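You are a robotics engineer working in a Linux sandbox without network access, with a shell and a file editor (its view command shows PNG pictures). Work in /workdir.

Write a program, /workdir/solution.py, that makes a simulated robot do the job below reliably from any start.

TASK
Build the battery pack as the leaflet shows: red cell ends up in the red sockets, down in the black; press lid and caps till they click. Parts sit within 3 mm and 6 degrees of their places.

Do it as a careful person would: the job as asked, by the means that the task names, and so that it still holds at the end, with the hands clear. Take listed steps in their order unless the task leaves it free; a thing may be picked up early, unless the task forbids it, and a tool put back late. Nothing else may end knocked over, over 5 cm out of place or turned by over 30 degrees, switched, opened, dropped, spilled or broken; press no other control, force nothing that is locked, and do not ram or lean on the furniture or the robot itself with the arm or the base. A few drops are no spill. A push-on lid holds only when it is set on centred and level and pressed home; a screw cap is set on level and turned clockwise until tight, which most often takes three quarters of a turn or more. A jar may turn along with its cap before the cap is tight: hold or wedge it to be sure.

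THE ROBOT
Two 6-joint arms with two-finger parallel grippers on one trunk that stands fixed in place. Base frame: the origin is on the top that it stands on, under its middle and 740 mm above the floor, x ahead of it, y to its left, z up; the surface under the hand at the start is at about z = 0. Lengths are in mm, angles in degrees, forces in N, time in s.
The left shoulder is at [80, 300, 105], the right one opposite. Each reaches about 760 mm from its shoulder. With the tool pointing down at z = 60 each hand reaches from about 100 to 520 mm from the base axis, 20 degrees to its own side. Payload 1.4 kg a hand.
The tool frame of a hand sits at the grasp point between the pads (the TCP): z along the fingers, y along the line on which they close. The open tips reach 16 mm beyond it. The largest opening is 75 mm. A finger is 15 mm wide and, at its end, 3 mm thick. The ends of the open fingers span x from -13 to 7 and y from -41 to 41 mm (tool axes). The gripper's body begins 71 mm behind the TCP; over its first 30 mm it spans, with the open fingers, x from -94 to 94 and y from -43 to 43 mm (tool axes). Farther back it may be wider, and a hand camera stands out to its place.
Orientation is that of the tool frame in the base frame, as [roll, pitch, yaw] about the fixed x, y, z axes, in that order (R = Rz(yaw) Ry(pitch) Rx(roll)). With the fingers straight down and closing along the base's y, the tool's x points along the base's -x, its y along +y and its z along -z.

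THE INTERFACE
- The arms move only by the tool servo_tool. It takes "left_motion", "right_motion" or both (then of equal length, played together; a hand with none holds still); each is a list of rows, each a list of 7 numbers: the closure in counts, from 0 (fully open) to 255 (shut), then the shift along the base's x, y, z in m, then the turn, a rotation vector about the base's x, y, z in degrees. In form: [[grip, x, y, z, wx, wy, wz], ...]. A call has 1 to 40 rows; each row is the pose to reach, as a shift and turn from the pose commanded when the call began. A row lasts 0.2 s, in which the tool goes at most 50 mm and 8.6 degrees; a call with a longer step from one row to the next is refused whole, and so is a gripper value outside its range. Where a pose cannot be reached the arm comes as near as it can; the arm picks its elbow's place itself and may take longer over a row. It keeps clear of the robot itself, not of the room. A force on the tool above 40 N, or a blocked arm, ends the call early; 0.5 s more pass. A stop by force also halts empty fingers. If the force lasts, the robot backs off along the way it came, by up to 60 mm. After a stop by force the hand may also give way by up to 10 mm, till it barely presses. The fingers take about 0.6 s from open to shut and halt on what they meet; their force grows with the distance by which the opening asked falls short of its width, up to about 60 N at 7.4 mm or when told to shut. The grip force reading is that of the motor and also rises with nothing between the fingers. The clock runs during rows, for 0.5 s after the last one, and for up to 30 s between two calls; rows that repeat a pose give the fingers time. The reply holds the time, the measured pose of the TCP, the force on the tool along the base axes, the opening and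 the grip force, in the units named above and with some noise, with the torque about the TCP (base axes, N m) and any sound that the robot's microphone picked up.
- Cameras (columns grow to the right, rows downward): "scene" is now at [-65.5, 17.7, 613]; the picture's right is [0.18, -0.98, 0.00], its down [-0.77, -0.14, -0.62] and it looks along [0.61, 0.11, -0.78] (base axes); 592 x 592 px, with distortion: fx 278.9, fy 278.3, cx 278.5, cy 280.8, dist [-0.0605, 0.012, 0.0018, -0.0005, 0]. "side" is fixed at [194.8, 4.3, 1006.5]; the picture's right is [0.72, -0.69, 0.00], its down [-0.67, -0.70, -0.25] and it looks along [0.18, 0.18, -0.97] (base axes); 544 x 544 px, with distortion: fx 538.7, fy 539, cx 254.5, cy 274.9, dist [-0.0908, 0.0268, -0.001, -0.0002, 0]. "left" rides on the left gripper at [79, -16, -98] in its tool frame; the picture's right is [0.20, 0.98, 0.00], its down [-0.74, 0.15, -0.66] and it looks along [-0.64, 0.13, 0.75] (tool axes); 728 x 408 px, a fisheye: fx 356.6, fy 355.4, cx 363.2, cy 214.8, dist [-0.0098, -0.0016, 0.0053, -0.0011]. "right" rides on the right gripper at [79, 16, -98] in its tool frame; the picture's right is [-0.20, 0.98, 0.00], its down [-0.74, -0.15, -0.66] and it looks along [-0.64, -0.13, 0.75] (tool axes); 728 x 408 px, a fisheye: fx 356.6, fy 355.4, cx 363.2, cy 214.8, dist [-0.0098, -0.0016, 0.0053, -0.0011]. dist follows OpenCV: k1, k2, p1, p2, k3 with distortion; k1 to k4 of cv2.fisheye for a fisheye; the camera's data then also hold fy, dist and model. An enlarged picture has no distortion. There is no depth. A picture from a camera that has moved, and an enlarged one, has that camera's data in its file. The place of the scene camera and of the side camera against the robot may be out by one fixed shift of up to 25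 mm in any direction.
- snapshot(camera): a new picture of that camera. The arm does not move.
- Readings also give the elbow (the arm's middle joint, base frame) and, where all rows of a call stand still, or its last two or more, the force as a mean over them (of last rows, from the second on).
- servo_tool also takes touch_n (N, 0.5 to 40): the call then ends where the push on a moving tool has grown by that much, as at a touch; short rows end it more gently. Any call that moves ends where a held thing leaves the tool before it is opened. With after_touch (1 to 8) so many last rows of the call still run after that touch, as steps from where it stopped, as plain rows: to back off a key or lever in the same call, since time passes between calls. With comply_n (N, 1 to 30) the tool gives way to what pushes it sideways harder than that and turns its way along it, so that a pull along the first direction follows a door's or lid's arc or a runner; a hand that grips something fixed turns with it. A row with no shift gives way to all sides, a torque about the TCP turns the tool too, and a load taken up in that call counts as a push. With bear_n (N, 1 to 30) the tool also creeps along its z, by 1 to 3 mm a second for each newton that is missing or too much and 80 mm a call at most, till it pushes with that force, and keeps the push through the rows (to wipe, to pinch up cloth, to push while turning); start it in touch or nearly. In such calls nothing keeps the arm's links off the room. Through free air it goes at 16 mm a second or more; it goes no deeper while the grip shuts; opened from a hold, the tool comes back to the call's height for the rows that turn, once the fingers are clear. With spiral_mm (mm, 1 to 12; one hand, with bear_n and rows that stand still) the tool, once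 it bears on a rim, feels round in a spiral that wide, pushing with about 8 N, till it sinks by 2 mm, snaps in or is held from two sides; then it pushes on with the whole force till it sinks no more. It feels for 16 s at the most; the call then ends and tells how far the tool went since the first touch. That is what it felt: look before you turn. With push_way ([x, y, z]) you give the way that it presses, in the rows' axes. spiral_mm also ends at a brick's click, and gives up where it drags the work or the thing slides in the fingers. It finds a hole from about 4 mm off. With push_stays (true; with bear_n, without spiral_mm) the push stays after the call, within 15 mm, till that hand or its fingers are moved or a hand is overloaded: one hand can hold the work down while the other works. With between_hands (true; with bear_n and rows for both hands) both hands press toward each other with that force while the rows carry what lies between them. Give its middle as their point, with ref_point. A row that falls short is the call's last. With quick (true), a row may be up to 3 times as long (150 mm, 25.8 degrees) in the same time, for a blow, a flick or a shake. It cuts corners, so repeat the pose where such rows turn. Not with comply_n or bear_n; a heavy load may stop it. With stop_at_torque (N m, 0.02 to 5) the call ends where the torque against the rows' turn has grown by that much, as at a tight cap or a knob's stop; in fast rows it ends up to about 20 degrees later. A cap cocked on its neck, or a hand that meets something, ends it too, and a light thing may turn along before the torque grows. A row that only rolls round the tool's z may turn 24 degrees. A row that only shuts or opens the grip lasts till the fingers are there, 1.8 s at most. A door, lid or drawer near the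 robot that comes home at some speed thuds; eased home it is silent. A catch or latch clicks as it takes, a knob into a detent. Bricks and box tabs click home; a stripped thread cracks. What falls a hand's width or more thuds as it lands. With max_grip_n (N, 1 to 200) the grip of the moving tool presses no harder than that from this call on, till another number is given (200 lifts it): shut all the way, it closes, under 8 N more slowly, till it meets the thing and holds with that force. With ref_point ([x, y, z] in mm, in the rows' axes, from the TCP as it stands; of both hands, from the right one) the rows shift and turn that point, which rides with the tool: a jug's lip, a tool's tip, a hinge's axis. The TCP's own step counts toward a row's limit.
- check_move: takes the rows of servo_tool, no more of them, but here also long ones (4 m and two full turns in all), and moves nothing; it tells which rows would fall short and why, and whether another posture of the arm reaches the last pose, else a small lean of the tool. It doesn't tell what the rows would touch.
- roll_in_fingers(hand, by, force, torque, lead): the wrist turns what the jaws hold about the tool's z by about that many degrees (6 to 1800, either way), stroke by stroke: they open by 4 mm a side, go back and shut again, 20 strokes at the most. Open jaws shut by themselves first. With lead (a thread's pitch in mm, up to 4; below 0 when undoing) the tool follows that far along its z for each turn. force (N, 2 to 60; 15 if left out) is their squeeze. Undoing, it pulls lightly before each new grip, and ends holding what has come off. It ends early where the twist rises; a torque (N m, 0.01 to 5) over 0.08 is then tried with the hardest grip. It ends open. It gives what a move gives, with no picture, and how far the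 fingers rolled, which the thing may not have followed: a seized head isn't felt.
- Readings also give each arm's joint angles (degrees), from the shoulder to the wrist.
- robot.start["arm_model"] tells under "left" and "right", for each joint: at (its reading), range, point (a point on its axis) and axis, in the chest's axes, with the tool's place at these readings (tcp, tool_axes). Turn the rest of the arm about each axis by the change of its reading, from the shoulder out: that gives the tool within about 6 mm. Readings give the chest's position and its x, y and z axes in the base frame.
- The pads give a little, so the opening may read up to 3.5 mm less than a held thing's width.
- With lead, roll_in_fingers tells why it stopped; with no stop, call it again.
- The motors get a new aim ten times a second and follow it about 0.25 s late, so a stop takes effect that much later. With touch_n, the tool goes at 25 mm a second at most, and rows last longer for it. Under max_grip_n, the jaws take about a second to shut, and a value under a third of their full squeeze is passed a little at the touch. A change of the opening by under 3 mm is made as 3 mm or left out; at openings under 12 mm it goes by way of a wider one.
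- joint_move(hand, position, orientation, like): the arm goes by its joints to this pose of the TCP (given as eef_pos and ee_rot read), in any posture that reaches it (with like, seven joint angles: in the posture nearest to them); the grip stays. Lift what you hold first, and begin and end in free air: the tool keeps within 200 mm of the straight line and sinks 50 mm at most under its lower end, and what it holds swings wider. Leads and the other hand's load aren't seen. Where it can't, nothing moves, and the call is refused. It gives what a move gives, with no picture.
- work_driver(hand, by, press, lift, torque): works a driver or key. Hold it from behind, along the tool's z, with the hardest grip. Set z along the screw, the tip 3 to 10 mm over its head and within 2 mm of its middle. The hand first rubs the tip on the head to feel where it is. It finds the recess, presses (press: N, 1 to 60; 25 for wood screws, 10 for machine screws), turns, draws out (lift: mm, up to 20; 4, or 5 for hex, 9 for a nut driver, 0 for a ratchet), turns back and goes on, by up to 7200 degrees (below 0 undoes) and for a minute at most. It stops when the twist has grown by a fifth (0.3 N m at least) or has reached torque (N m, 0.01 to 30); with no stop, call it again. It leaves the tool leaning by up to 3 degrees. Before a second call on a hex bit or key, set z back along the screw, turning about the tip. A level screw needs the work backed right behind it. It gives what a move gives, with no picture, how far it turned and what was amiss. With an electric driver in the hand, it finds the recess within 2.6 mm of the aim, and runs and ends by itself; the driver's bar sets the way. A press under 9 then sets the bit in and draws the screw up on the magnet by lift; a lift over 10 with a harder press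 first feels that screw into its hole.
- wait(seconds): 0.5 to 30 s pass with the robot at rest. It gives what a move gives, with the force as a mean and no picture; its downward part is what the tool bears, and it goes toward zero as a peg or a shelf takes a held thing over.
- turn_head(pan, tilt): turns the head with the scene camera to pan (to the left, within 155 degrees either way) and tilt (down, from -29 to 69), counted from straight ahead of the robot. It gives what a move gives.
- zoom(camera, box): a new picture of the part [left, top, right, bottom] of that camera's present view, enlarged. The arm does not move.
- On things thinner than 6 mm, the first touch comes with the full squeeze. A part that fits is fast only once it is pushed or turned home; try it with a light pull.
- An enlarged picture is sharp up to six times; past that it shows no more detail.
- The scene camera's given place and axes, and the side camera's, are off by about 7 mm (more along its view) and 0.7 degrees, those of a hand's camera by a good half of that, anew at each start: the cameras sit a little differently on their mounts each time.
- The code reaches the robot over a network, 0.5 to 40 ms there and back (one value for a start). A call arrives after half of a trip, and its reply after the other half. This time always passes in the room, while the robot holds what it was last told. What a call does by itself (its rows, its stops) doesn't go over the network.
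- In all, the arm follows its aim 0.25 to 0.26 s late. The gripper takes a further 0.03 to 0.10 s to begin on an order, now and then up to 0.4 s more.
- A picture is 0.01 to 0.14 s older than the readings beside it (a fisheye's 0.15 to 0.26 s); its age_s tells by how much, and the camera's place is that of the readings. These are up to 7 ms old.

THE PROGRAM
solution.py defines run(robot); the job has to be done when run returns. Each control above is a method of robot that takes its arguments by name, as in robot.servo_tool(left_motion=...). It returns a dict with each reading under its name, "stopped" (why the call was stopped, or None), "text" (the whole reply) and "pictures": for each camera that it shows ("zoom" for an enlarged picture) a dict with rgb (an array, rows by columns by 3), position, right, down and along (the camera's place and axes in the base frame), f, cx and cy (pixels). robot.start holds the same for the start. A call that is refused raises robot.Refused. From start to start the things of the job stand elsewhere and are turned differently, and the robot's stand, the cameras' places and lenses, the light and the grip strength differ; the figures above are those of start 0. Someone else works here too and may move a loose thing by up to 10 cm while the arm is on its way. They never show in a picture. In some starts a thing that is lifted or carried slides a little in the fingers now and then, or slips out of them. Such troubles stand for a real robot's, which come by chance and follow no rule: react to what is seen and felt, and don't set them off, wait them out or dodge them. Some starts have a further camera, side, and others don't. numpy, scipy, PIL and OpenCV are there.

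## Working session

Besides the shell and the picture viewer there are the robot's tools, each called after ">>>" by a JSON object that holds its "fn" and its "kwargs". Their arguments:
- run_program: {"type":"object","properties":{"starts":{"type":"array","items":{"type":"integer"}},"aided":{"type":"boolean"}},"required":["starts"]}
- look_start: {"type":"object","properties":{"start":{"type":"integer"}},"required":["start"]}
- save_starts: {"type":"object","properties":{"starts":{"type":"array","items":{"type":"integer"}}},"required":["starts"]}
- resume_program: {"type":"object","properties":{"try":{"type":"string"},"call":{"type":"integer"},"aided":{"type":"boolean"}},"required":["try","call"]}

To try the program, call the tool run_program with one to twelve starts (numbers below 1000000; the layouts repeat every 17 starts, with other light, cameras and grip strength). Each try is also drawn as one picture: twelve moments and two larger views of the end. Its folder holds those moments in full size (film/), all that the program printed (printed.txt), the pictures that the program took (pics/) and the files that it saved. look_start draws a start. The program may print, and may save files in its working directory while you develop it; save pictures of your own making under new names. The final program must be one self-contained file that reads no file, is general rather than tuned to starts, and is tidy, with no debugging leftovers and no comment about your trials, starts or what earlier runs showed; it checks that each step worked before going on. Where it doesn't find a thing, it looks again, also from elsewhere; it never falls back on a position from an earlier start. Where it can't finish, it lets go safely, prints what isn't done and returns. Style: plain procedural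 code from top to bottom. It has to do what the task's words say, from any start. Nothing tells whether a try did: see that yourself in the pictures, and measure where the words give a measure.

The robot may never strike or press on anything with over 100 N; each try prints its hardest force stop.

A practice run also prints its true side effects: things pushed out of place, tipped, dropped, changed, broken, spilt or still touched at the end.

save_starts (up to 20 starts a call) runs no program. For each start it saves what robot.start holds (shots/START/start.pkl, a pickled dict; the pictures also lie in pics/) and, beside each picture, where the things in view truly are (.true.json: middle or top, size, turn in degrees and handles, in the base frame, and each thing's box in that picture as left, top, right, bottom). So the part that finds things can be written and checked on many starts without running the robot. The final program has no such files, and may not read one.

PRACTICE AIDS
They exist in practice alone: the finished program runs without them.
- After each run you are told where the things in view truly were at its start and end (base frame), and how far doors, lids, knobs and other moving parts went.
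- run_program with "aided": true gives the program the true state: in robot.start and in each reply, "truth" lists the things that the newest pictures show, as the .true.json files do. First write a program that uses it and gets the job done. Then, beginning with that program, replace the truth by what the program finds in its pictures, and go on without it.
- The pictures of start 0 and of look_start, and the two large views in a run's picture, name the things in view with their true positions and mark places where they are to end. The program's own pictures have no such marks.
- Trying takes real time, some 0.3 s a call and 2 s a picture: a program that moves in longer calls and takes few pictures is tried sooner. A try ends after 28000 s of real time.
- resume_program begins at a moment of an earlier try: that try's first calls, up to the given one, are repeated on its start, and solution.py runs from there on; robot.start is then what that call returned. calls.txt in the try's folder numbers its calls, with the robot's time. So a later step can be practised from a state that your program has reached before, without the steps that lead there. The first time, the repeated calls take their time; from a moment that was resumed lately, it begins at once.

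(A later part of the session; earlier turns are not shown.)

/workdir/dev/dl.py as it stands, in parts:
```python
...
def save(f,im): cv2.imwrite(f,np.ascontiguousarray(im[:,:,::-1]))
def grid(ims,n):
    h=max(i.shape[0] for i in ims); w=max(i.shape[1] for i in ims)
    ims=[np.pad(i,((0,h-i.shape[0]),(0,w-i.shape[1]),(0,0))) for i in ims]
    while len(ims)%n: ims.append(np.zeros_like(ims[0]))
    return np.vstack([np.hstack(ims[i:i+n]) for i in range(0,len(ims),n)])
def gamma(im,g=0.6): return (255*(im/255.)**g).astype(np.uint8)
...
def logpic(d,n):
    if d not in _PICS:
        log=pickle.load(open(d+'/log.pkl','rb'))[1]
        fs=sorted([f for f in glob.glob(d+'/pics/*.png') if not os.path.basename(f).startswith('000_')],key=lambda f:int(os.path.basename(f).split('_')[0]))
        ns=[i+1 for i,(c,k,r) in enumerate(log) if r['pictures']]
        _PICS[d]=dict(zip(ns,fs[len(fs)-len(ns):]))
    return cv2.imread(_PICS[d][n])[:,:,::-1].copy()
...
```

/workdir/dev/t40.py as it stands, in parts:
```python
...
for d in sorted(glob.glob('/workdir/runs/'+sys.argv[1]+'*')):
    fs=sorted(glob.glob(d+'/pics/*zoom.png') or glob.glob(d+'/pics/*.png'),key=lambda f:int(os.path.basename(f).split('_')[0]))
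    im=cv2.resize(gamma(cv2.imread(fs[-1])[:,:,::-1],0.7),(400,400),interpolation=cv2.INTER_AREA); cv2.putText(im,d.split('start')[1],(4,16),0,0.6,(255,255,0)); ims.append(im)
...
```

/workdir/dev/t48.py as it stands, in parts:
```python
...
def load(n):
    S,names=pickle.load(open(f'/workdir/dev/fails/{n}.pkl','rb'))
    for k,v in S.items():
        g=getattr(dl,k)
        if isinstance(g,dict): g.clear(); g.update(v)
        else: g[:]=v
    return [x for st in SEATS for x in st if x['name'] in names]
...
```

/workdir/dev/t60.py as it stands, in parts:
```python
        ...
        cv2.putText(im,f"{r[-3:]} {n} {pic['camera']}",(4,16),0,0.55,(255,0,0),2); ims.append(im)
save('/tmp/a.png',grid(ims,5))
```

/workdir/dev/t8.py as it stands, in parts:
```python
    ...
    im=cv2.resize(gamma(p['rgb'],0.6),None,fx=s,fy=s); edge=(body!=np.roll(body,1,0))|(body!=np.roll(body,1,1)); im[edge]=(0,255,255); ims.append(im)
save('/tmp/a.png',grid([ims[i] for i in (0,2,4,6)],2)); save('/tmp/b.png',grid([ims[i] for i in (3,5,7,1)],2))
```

View /workdir/runs/050_start711/film.png

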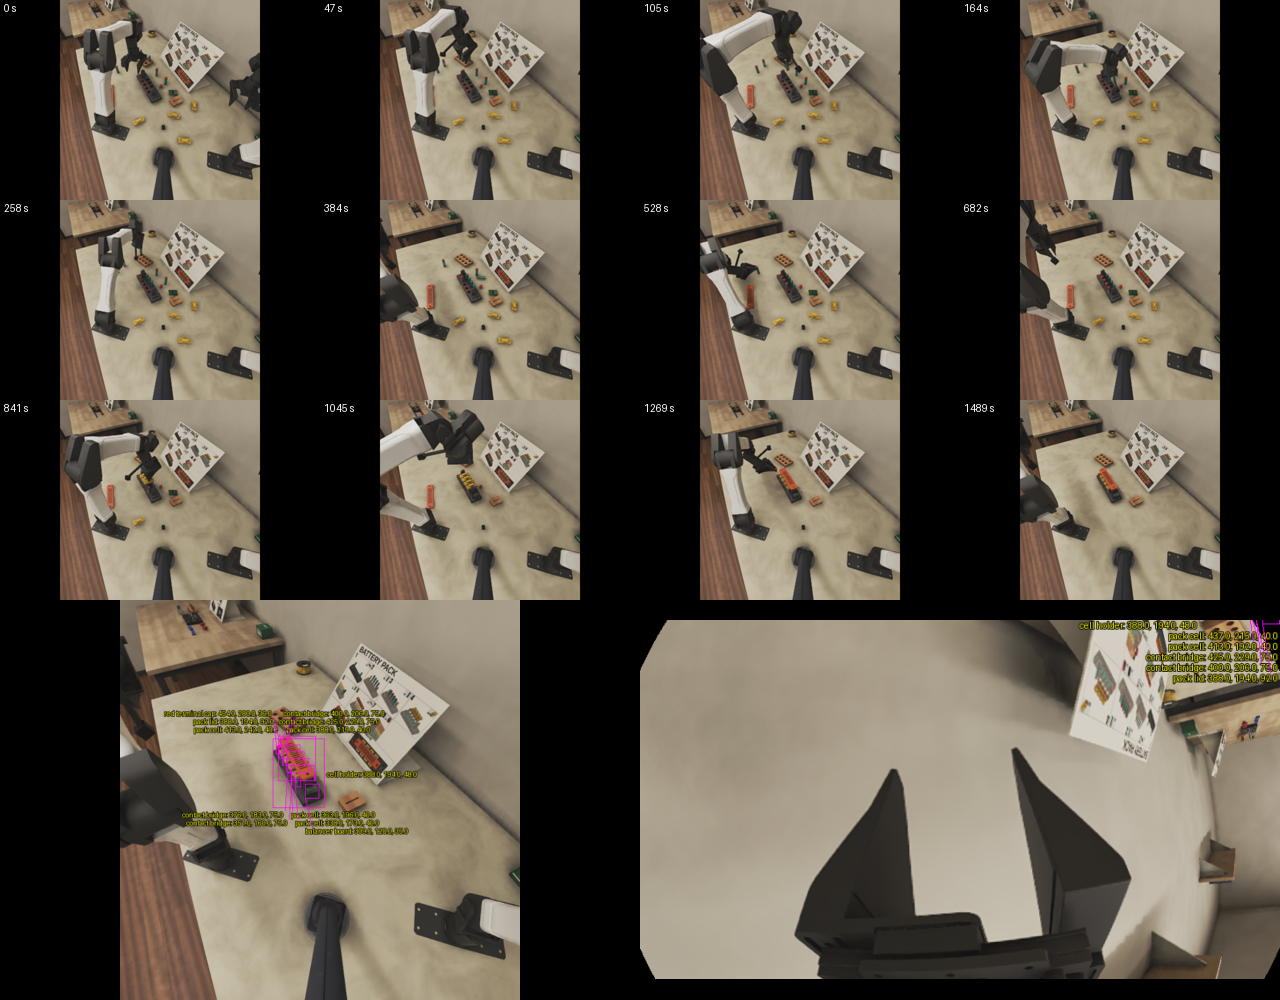

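```bash
cd /workdir/dev; cat > t63.py <<'E'
# t63.py run : for each try the check after the cells, and the last pictures of the caps
from dl import *
A=[];B=[]
num=lambda f:int(os.path.basename(f).split('_')[0])
for d in sorted(glob.glob('/workdir/runs/'+sys.argv[1]+'*')):
    zs=sorted(glob.glob(d+'/pics/*zoom.png'),key=num); meta=[json.load(open(f[:-4]+'.json')) for f in zs]
    def red(f):
        c=cv2.imread(f).astype(int); return np.mean((c[...,2]>1.6*c[...,0])&(c[...,1]>1.5*c[...,0])&(c[...,1]>0.72*c[...,2]))
    same=[f for f,m in zip(zs,meta) if abs(m['f']/meta[-1]['f']-1)<0.06 and num(f)>120 and np.linalg.norm(np.array(m['along'])-meta[-1]['along'])<0.02 and abs(m['cx']-meta[-1]['cx'])+abs(m['cy']-meta[-1]['cy'])<60]
    f=same[1] if len(same)>1 else zs[-1]
    im=cv2.resize(gamma(cv2.imread(f)[:,:,::-1],0.7),(400,400),interpolation=cv2.INTER_AREA); cv2.putText(im,d.split('start')[1]+' '+str(num(f)),(4,16),0,0.6,(255,255,0)); A.append(im)
    hs=sorted([f for f in glob.glob(d+'/pics/*.png') if 'left' in os.path.basename(f) or 'right' in os.path.basename(f)],key=num)
    f=[h for h in hs if num(h)<num(zs[-1])][-1]
    im=cv2.resize(gamma(cv2.imread(f)[:,:,::-1],0.6)[:330,100:628],(528,330)); cv2.putText(im,d.split('start')[1]+' '+str(num(f)),(4,16),0,0.6,(255,255,0)); B.append(im)
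save('/tmp/a.png',grid(A,4)); save('/tmp/b.png',grid(B,3))
E
OMP_NUM_THREADS=1 python t63.py 050
```

```text
(no output)
```

View /tmp/a.png

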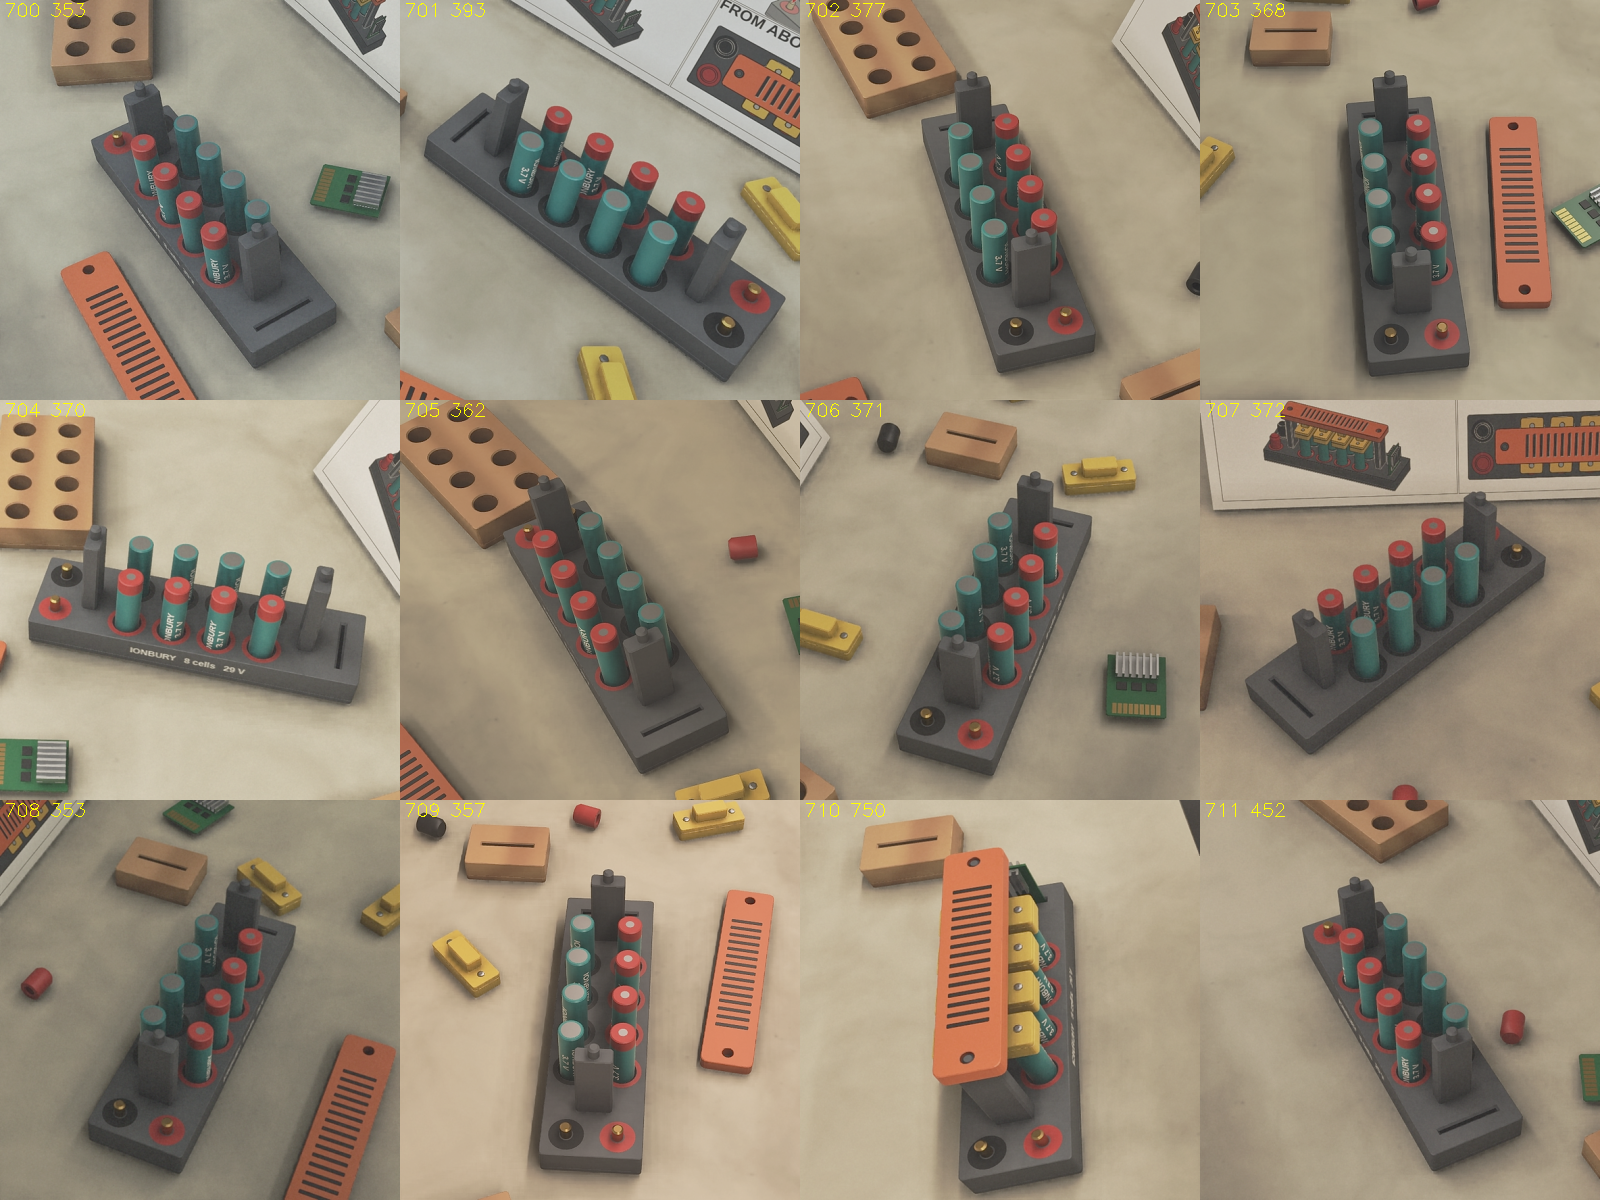

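View /tmp/b.png

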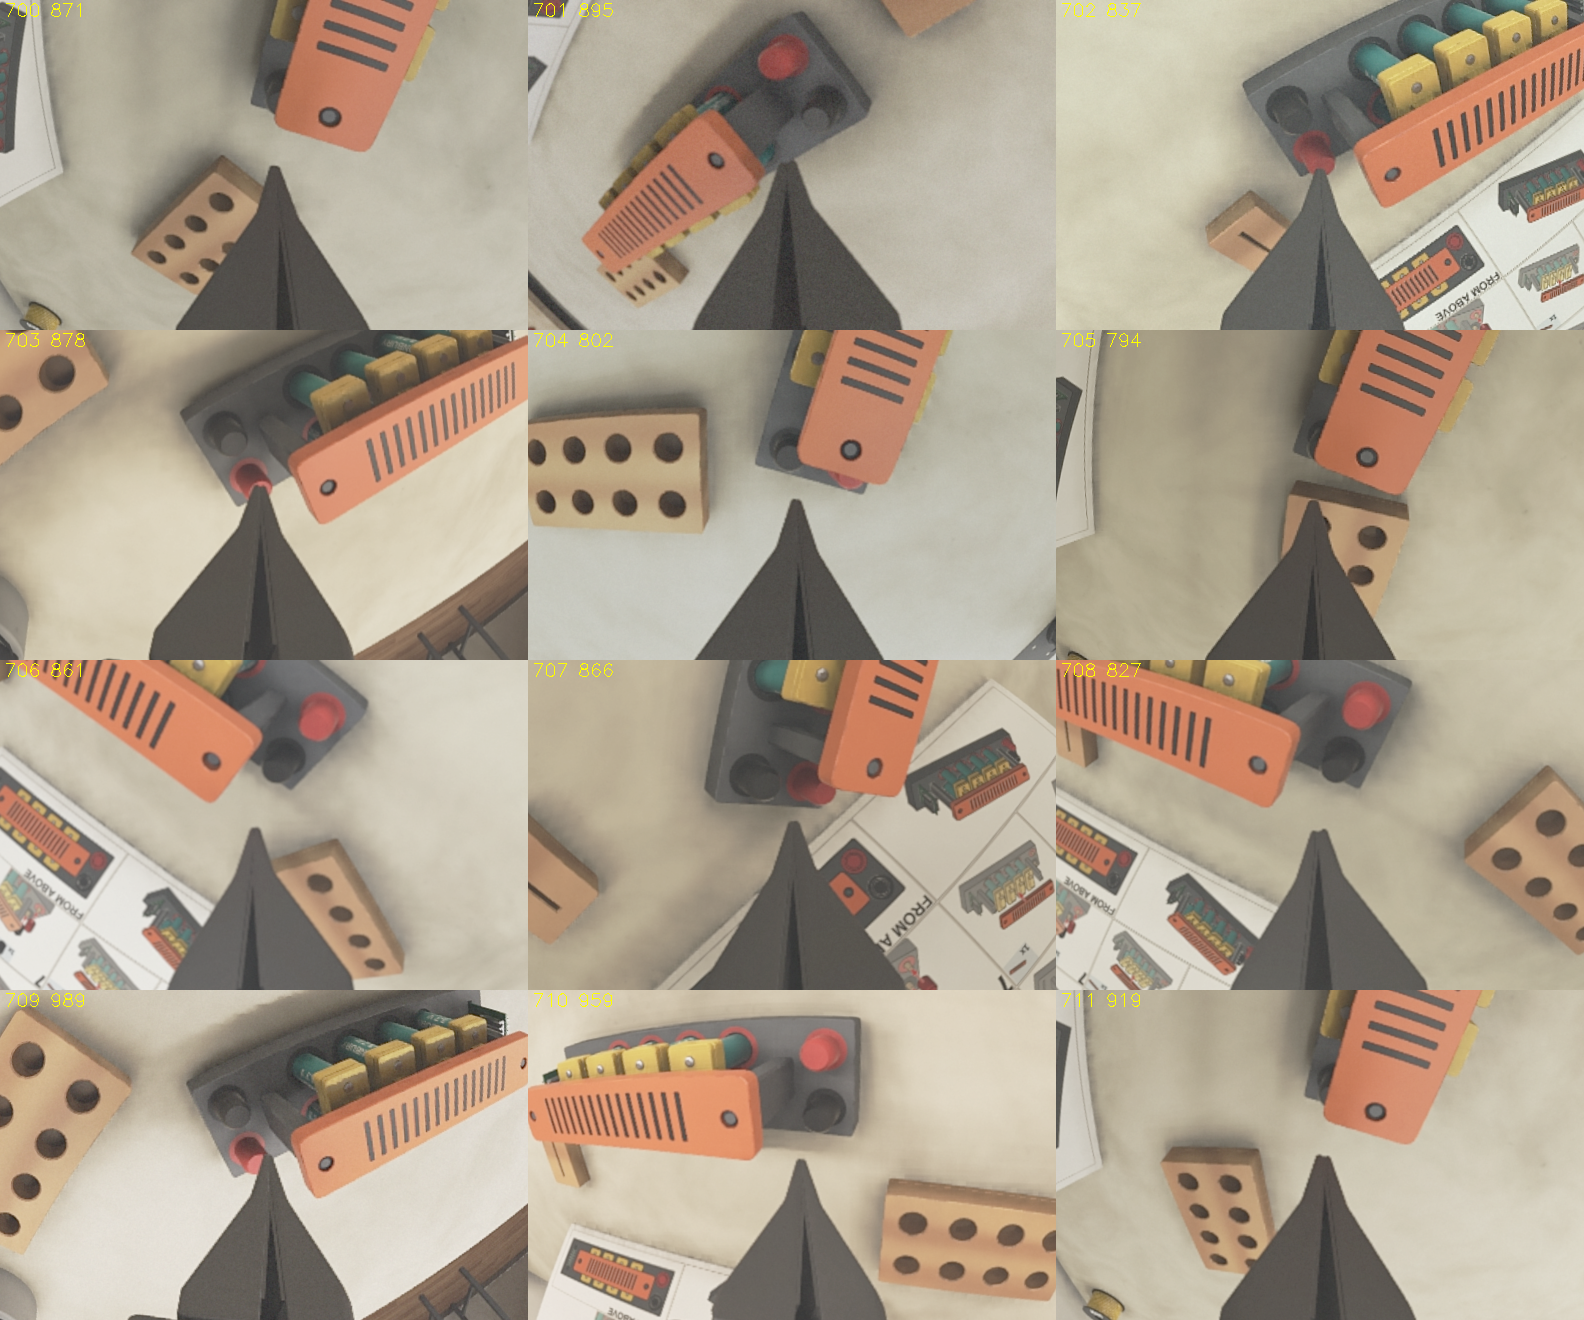

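```bash
cd /workdir/dev; cat > /tmp/v.py <<'E'
import sys; sys.path.insert(0,'/workdir/dev')
from dl import *
num=lambda f:int(os.path.basename(f).split('_')[0]); ims=[]
for s in (700,705,711):
    f=sorted(glob.glob(f'/workdir/runs/050_start{s}/pics/*.png'),key=num)[-1]
    im=gamma(cv2.imread(f)[:,:,::-1],0.6)[:400,100:628].copy(); cv2.putText(im,f'{s} {num(f)}',(4,16),0,0.6,(255,255,0)); ims.append(im)
zs=[f for f in sorted(glob.glob('/workdir/runs/050_start710/pics/*zoom.png'),key=num) if 330<num(f)<460]
print([num(f) for f in zs])
for f in zs[:6]:
    im=cv2.resize(gamma(cv2.imread(f)[:,:,::-1],0.7),(400,400)); cv2.putText(im,f'710 {num(f)}',(4,16),0,0.6,(255,255,0)); ims.append(im)
save('/tmp/a.png',grid(ims,3))
E
OMP_NUM_THREADS=1 python /tmp/v.py
```

```text
[351, 360, 386, 422, 459]
```

View /tmp/a.png

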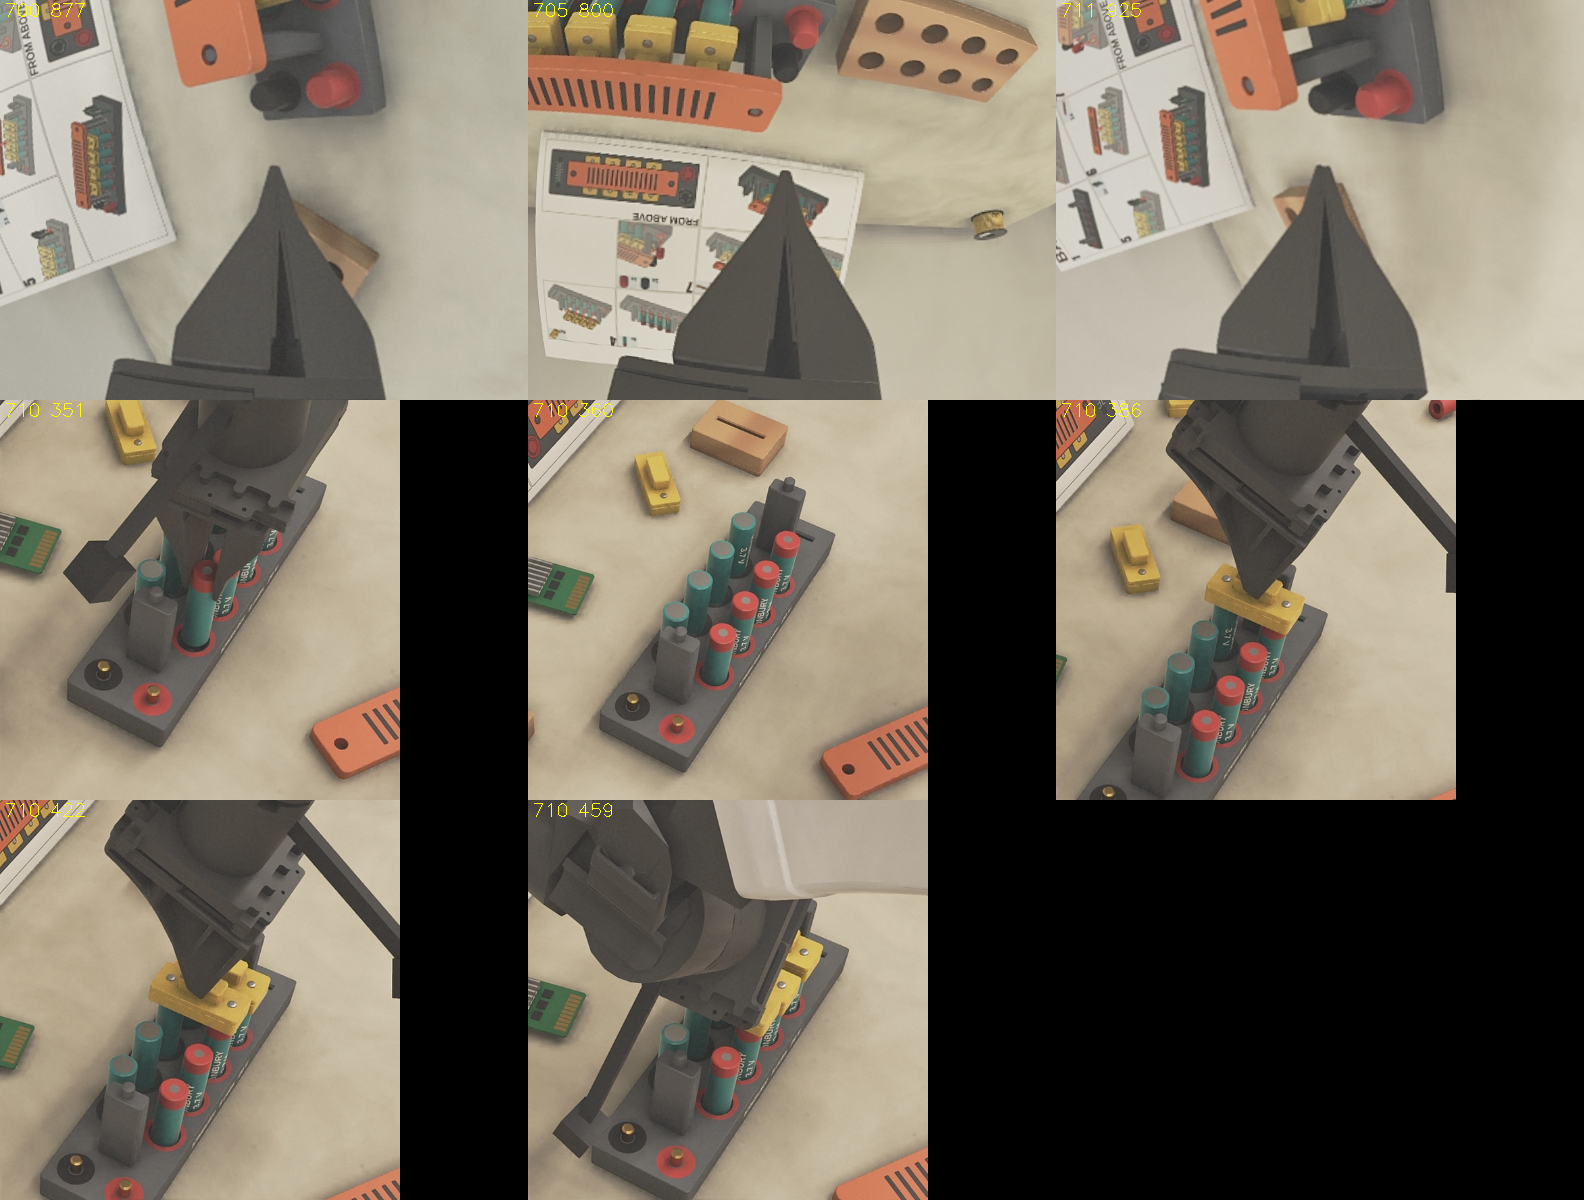

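```bash
cd /workdir; ls; cmp solution.py dev/built_050.py && echo same; cat dev/t63.py
```

```text
__pycache__
dev
pics
runs
shots
solution.py
solution_built_v1.py
start0
truthlib.py
same
# t63.py run : for each try the check after the cells, and the last pictures of the caps
from dl import *
A=[];B=[]
num=lambda f:int(os.path.basename(f).split('_')[0])
for d in sorted(glob.glob('/workdir/runs/'+sys.argv[1]+'*')):
    zs=sorted(glob.glob(d+'/pics/*zoom.png'),key=num); meta=[json.load(open(f[:-4]+'.json')) for f in zs]
    def red(f):
        c=cv2.imread(f).astype(int); return np.mean((c[...,2]>1.6*c[...,0])&(c[...,1]>1.5*c[...,0])&(c[...,1]>0.72*c[...,2]))
    same=[f for f,m in zip(zs,meta) if abs(m['f']/meta[-1]['f']-1)<0.06 and num(f)>120 and np.linalg.norm(np.array(m['along'])-meta[-1]['along'])<0.02 and abs(m['cx']-meta[-1]['cx'])+abs(m['cy']-meta[-1]['cy'])<60]
    f=same[1] if len(same)>1 else zs[-1]
    im=cv2.resize(gamma(cv2.imread(f)[:,:,::-1],0.7),(400,400),interpolation=cv2.INTER_AREA); cv2.putText(im,d.split('start')[1]+' '+str(num(f)),(4,16),0,0.6,(255,255,0)); A.append(im)
    hs=sorted([f for f in glob.glob(d+'/pics/*.png') if 'left' in os.path.basename(f) or 'right' in os.path.basename(f)],key=num)
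    f=[h for h in hs if num(h)<num(zs[-1])][-1]
    im=cv2.resize(gamma(cv2.imread(f)[:,:,::-1],0.6)[:330,100:628],(528,330)); cv2.putText(im,d.split('start')[1]+' '+str(num(f)),(4,16),0,0.6,(255,255,0)); B.append(im)
save('/tmp/a.png',grid(A,4)); save('/tmp/b.png',grid(B,3))
```

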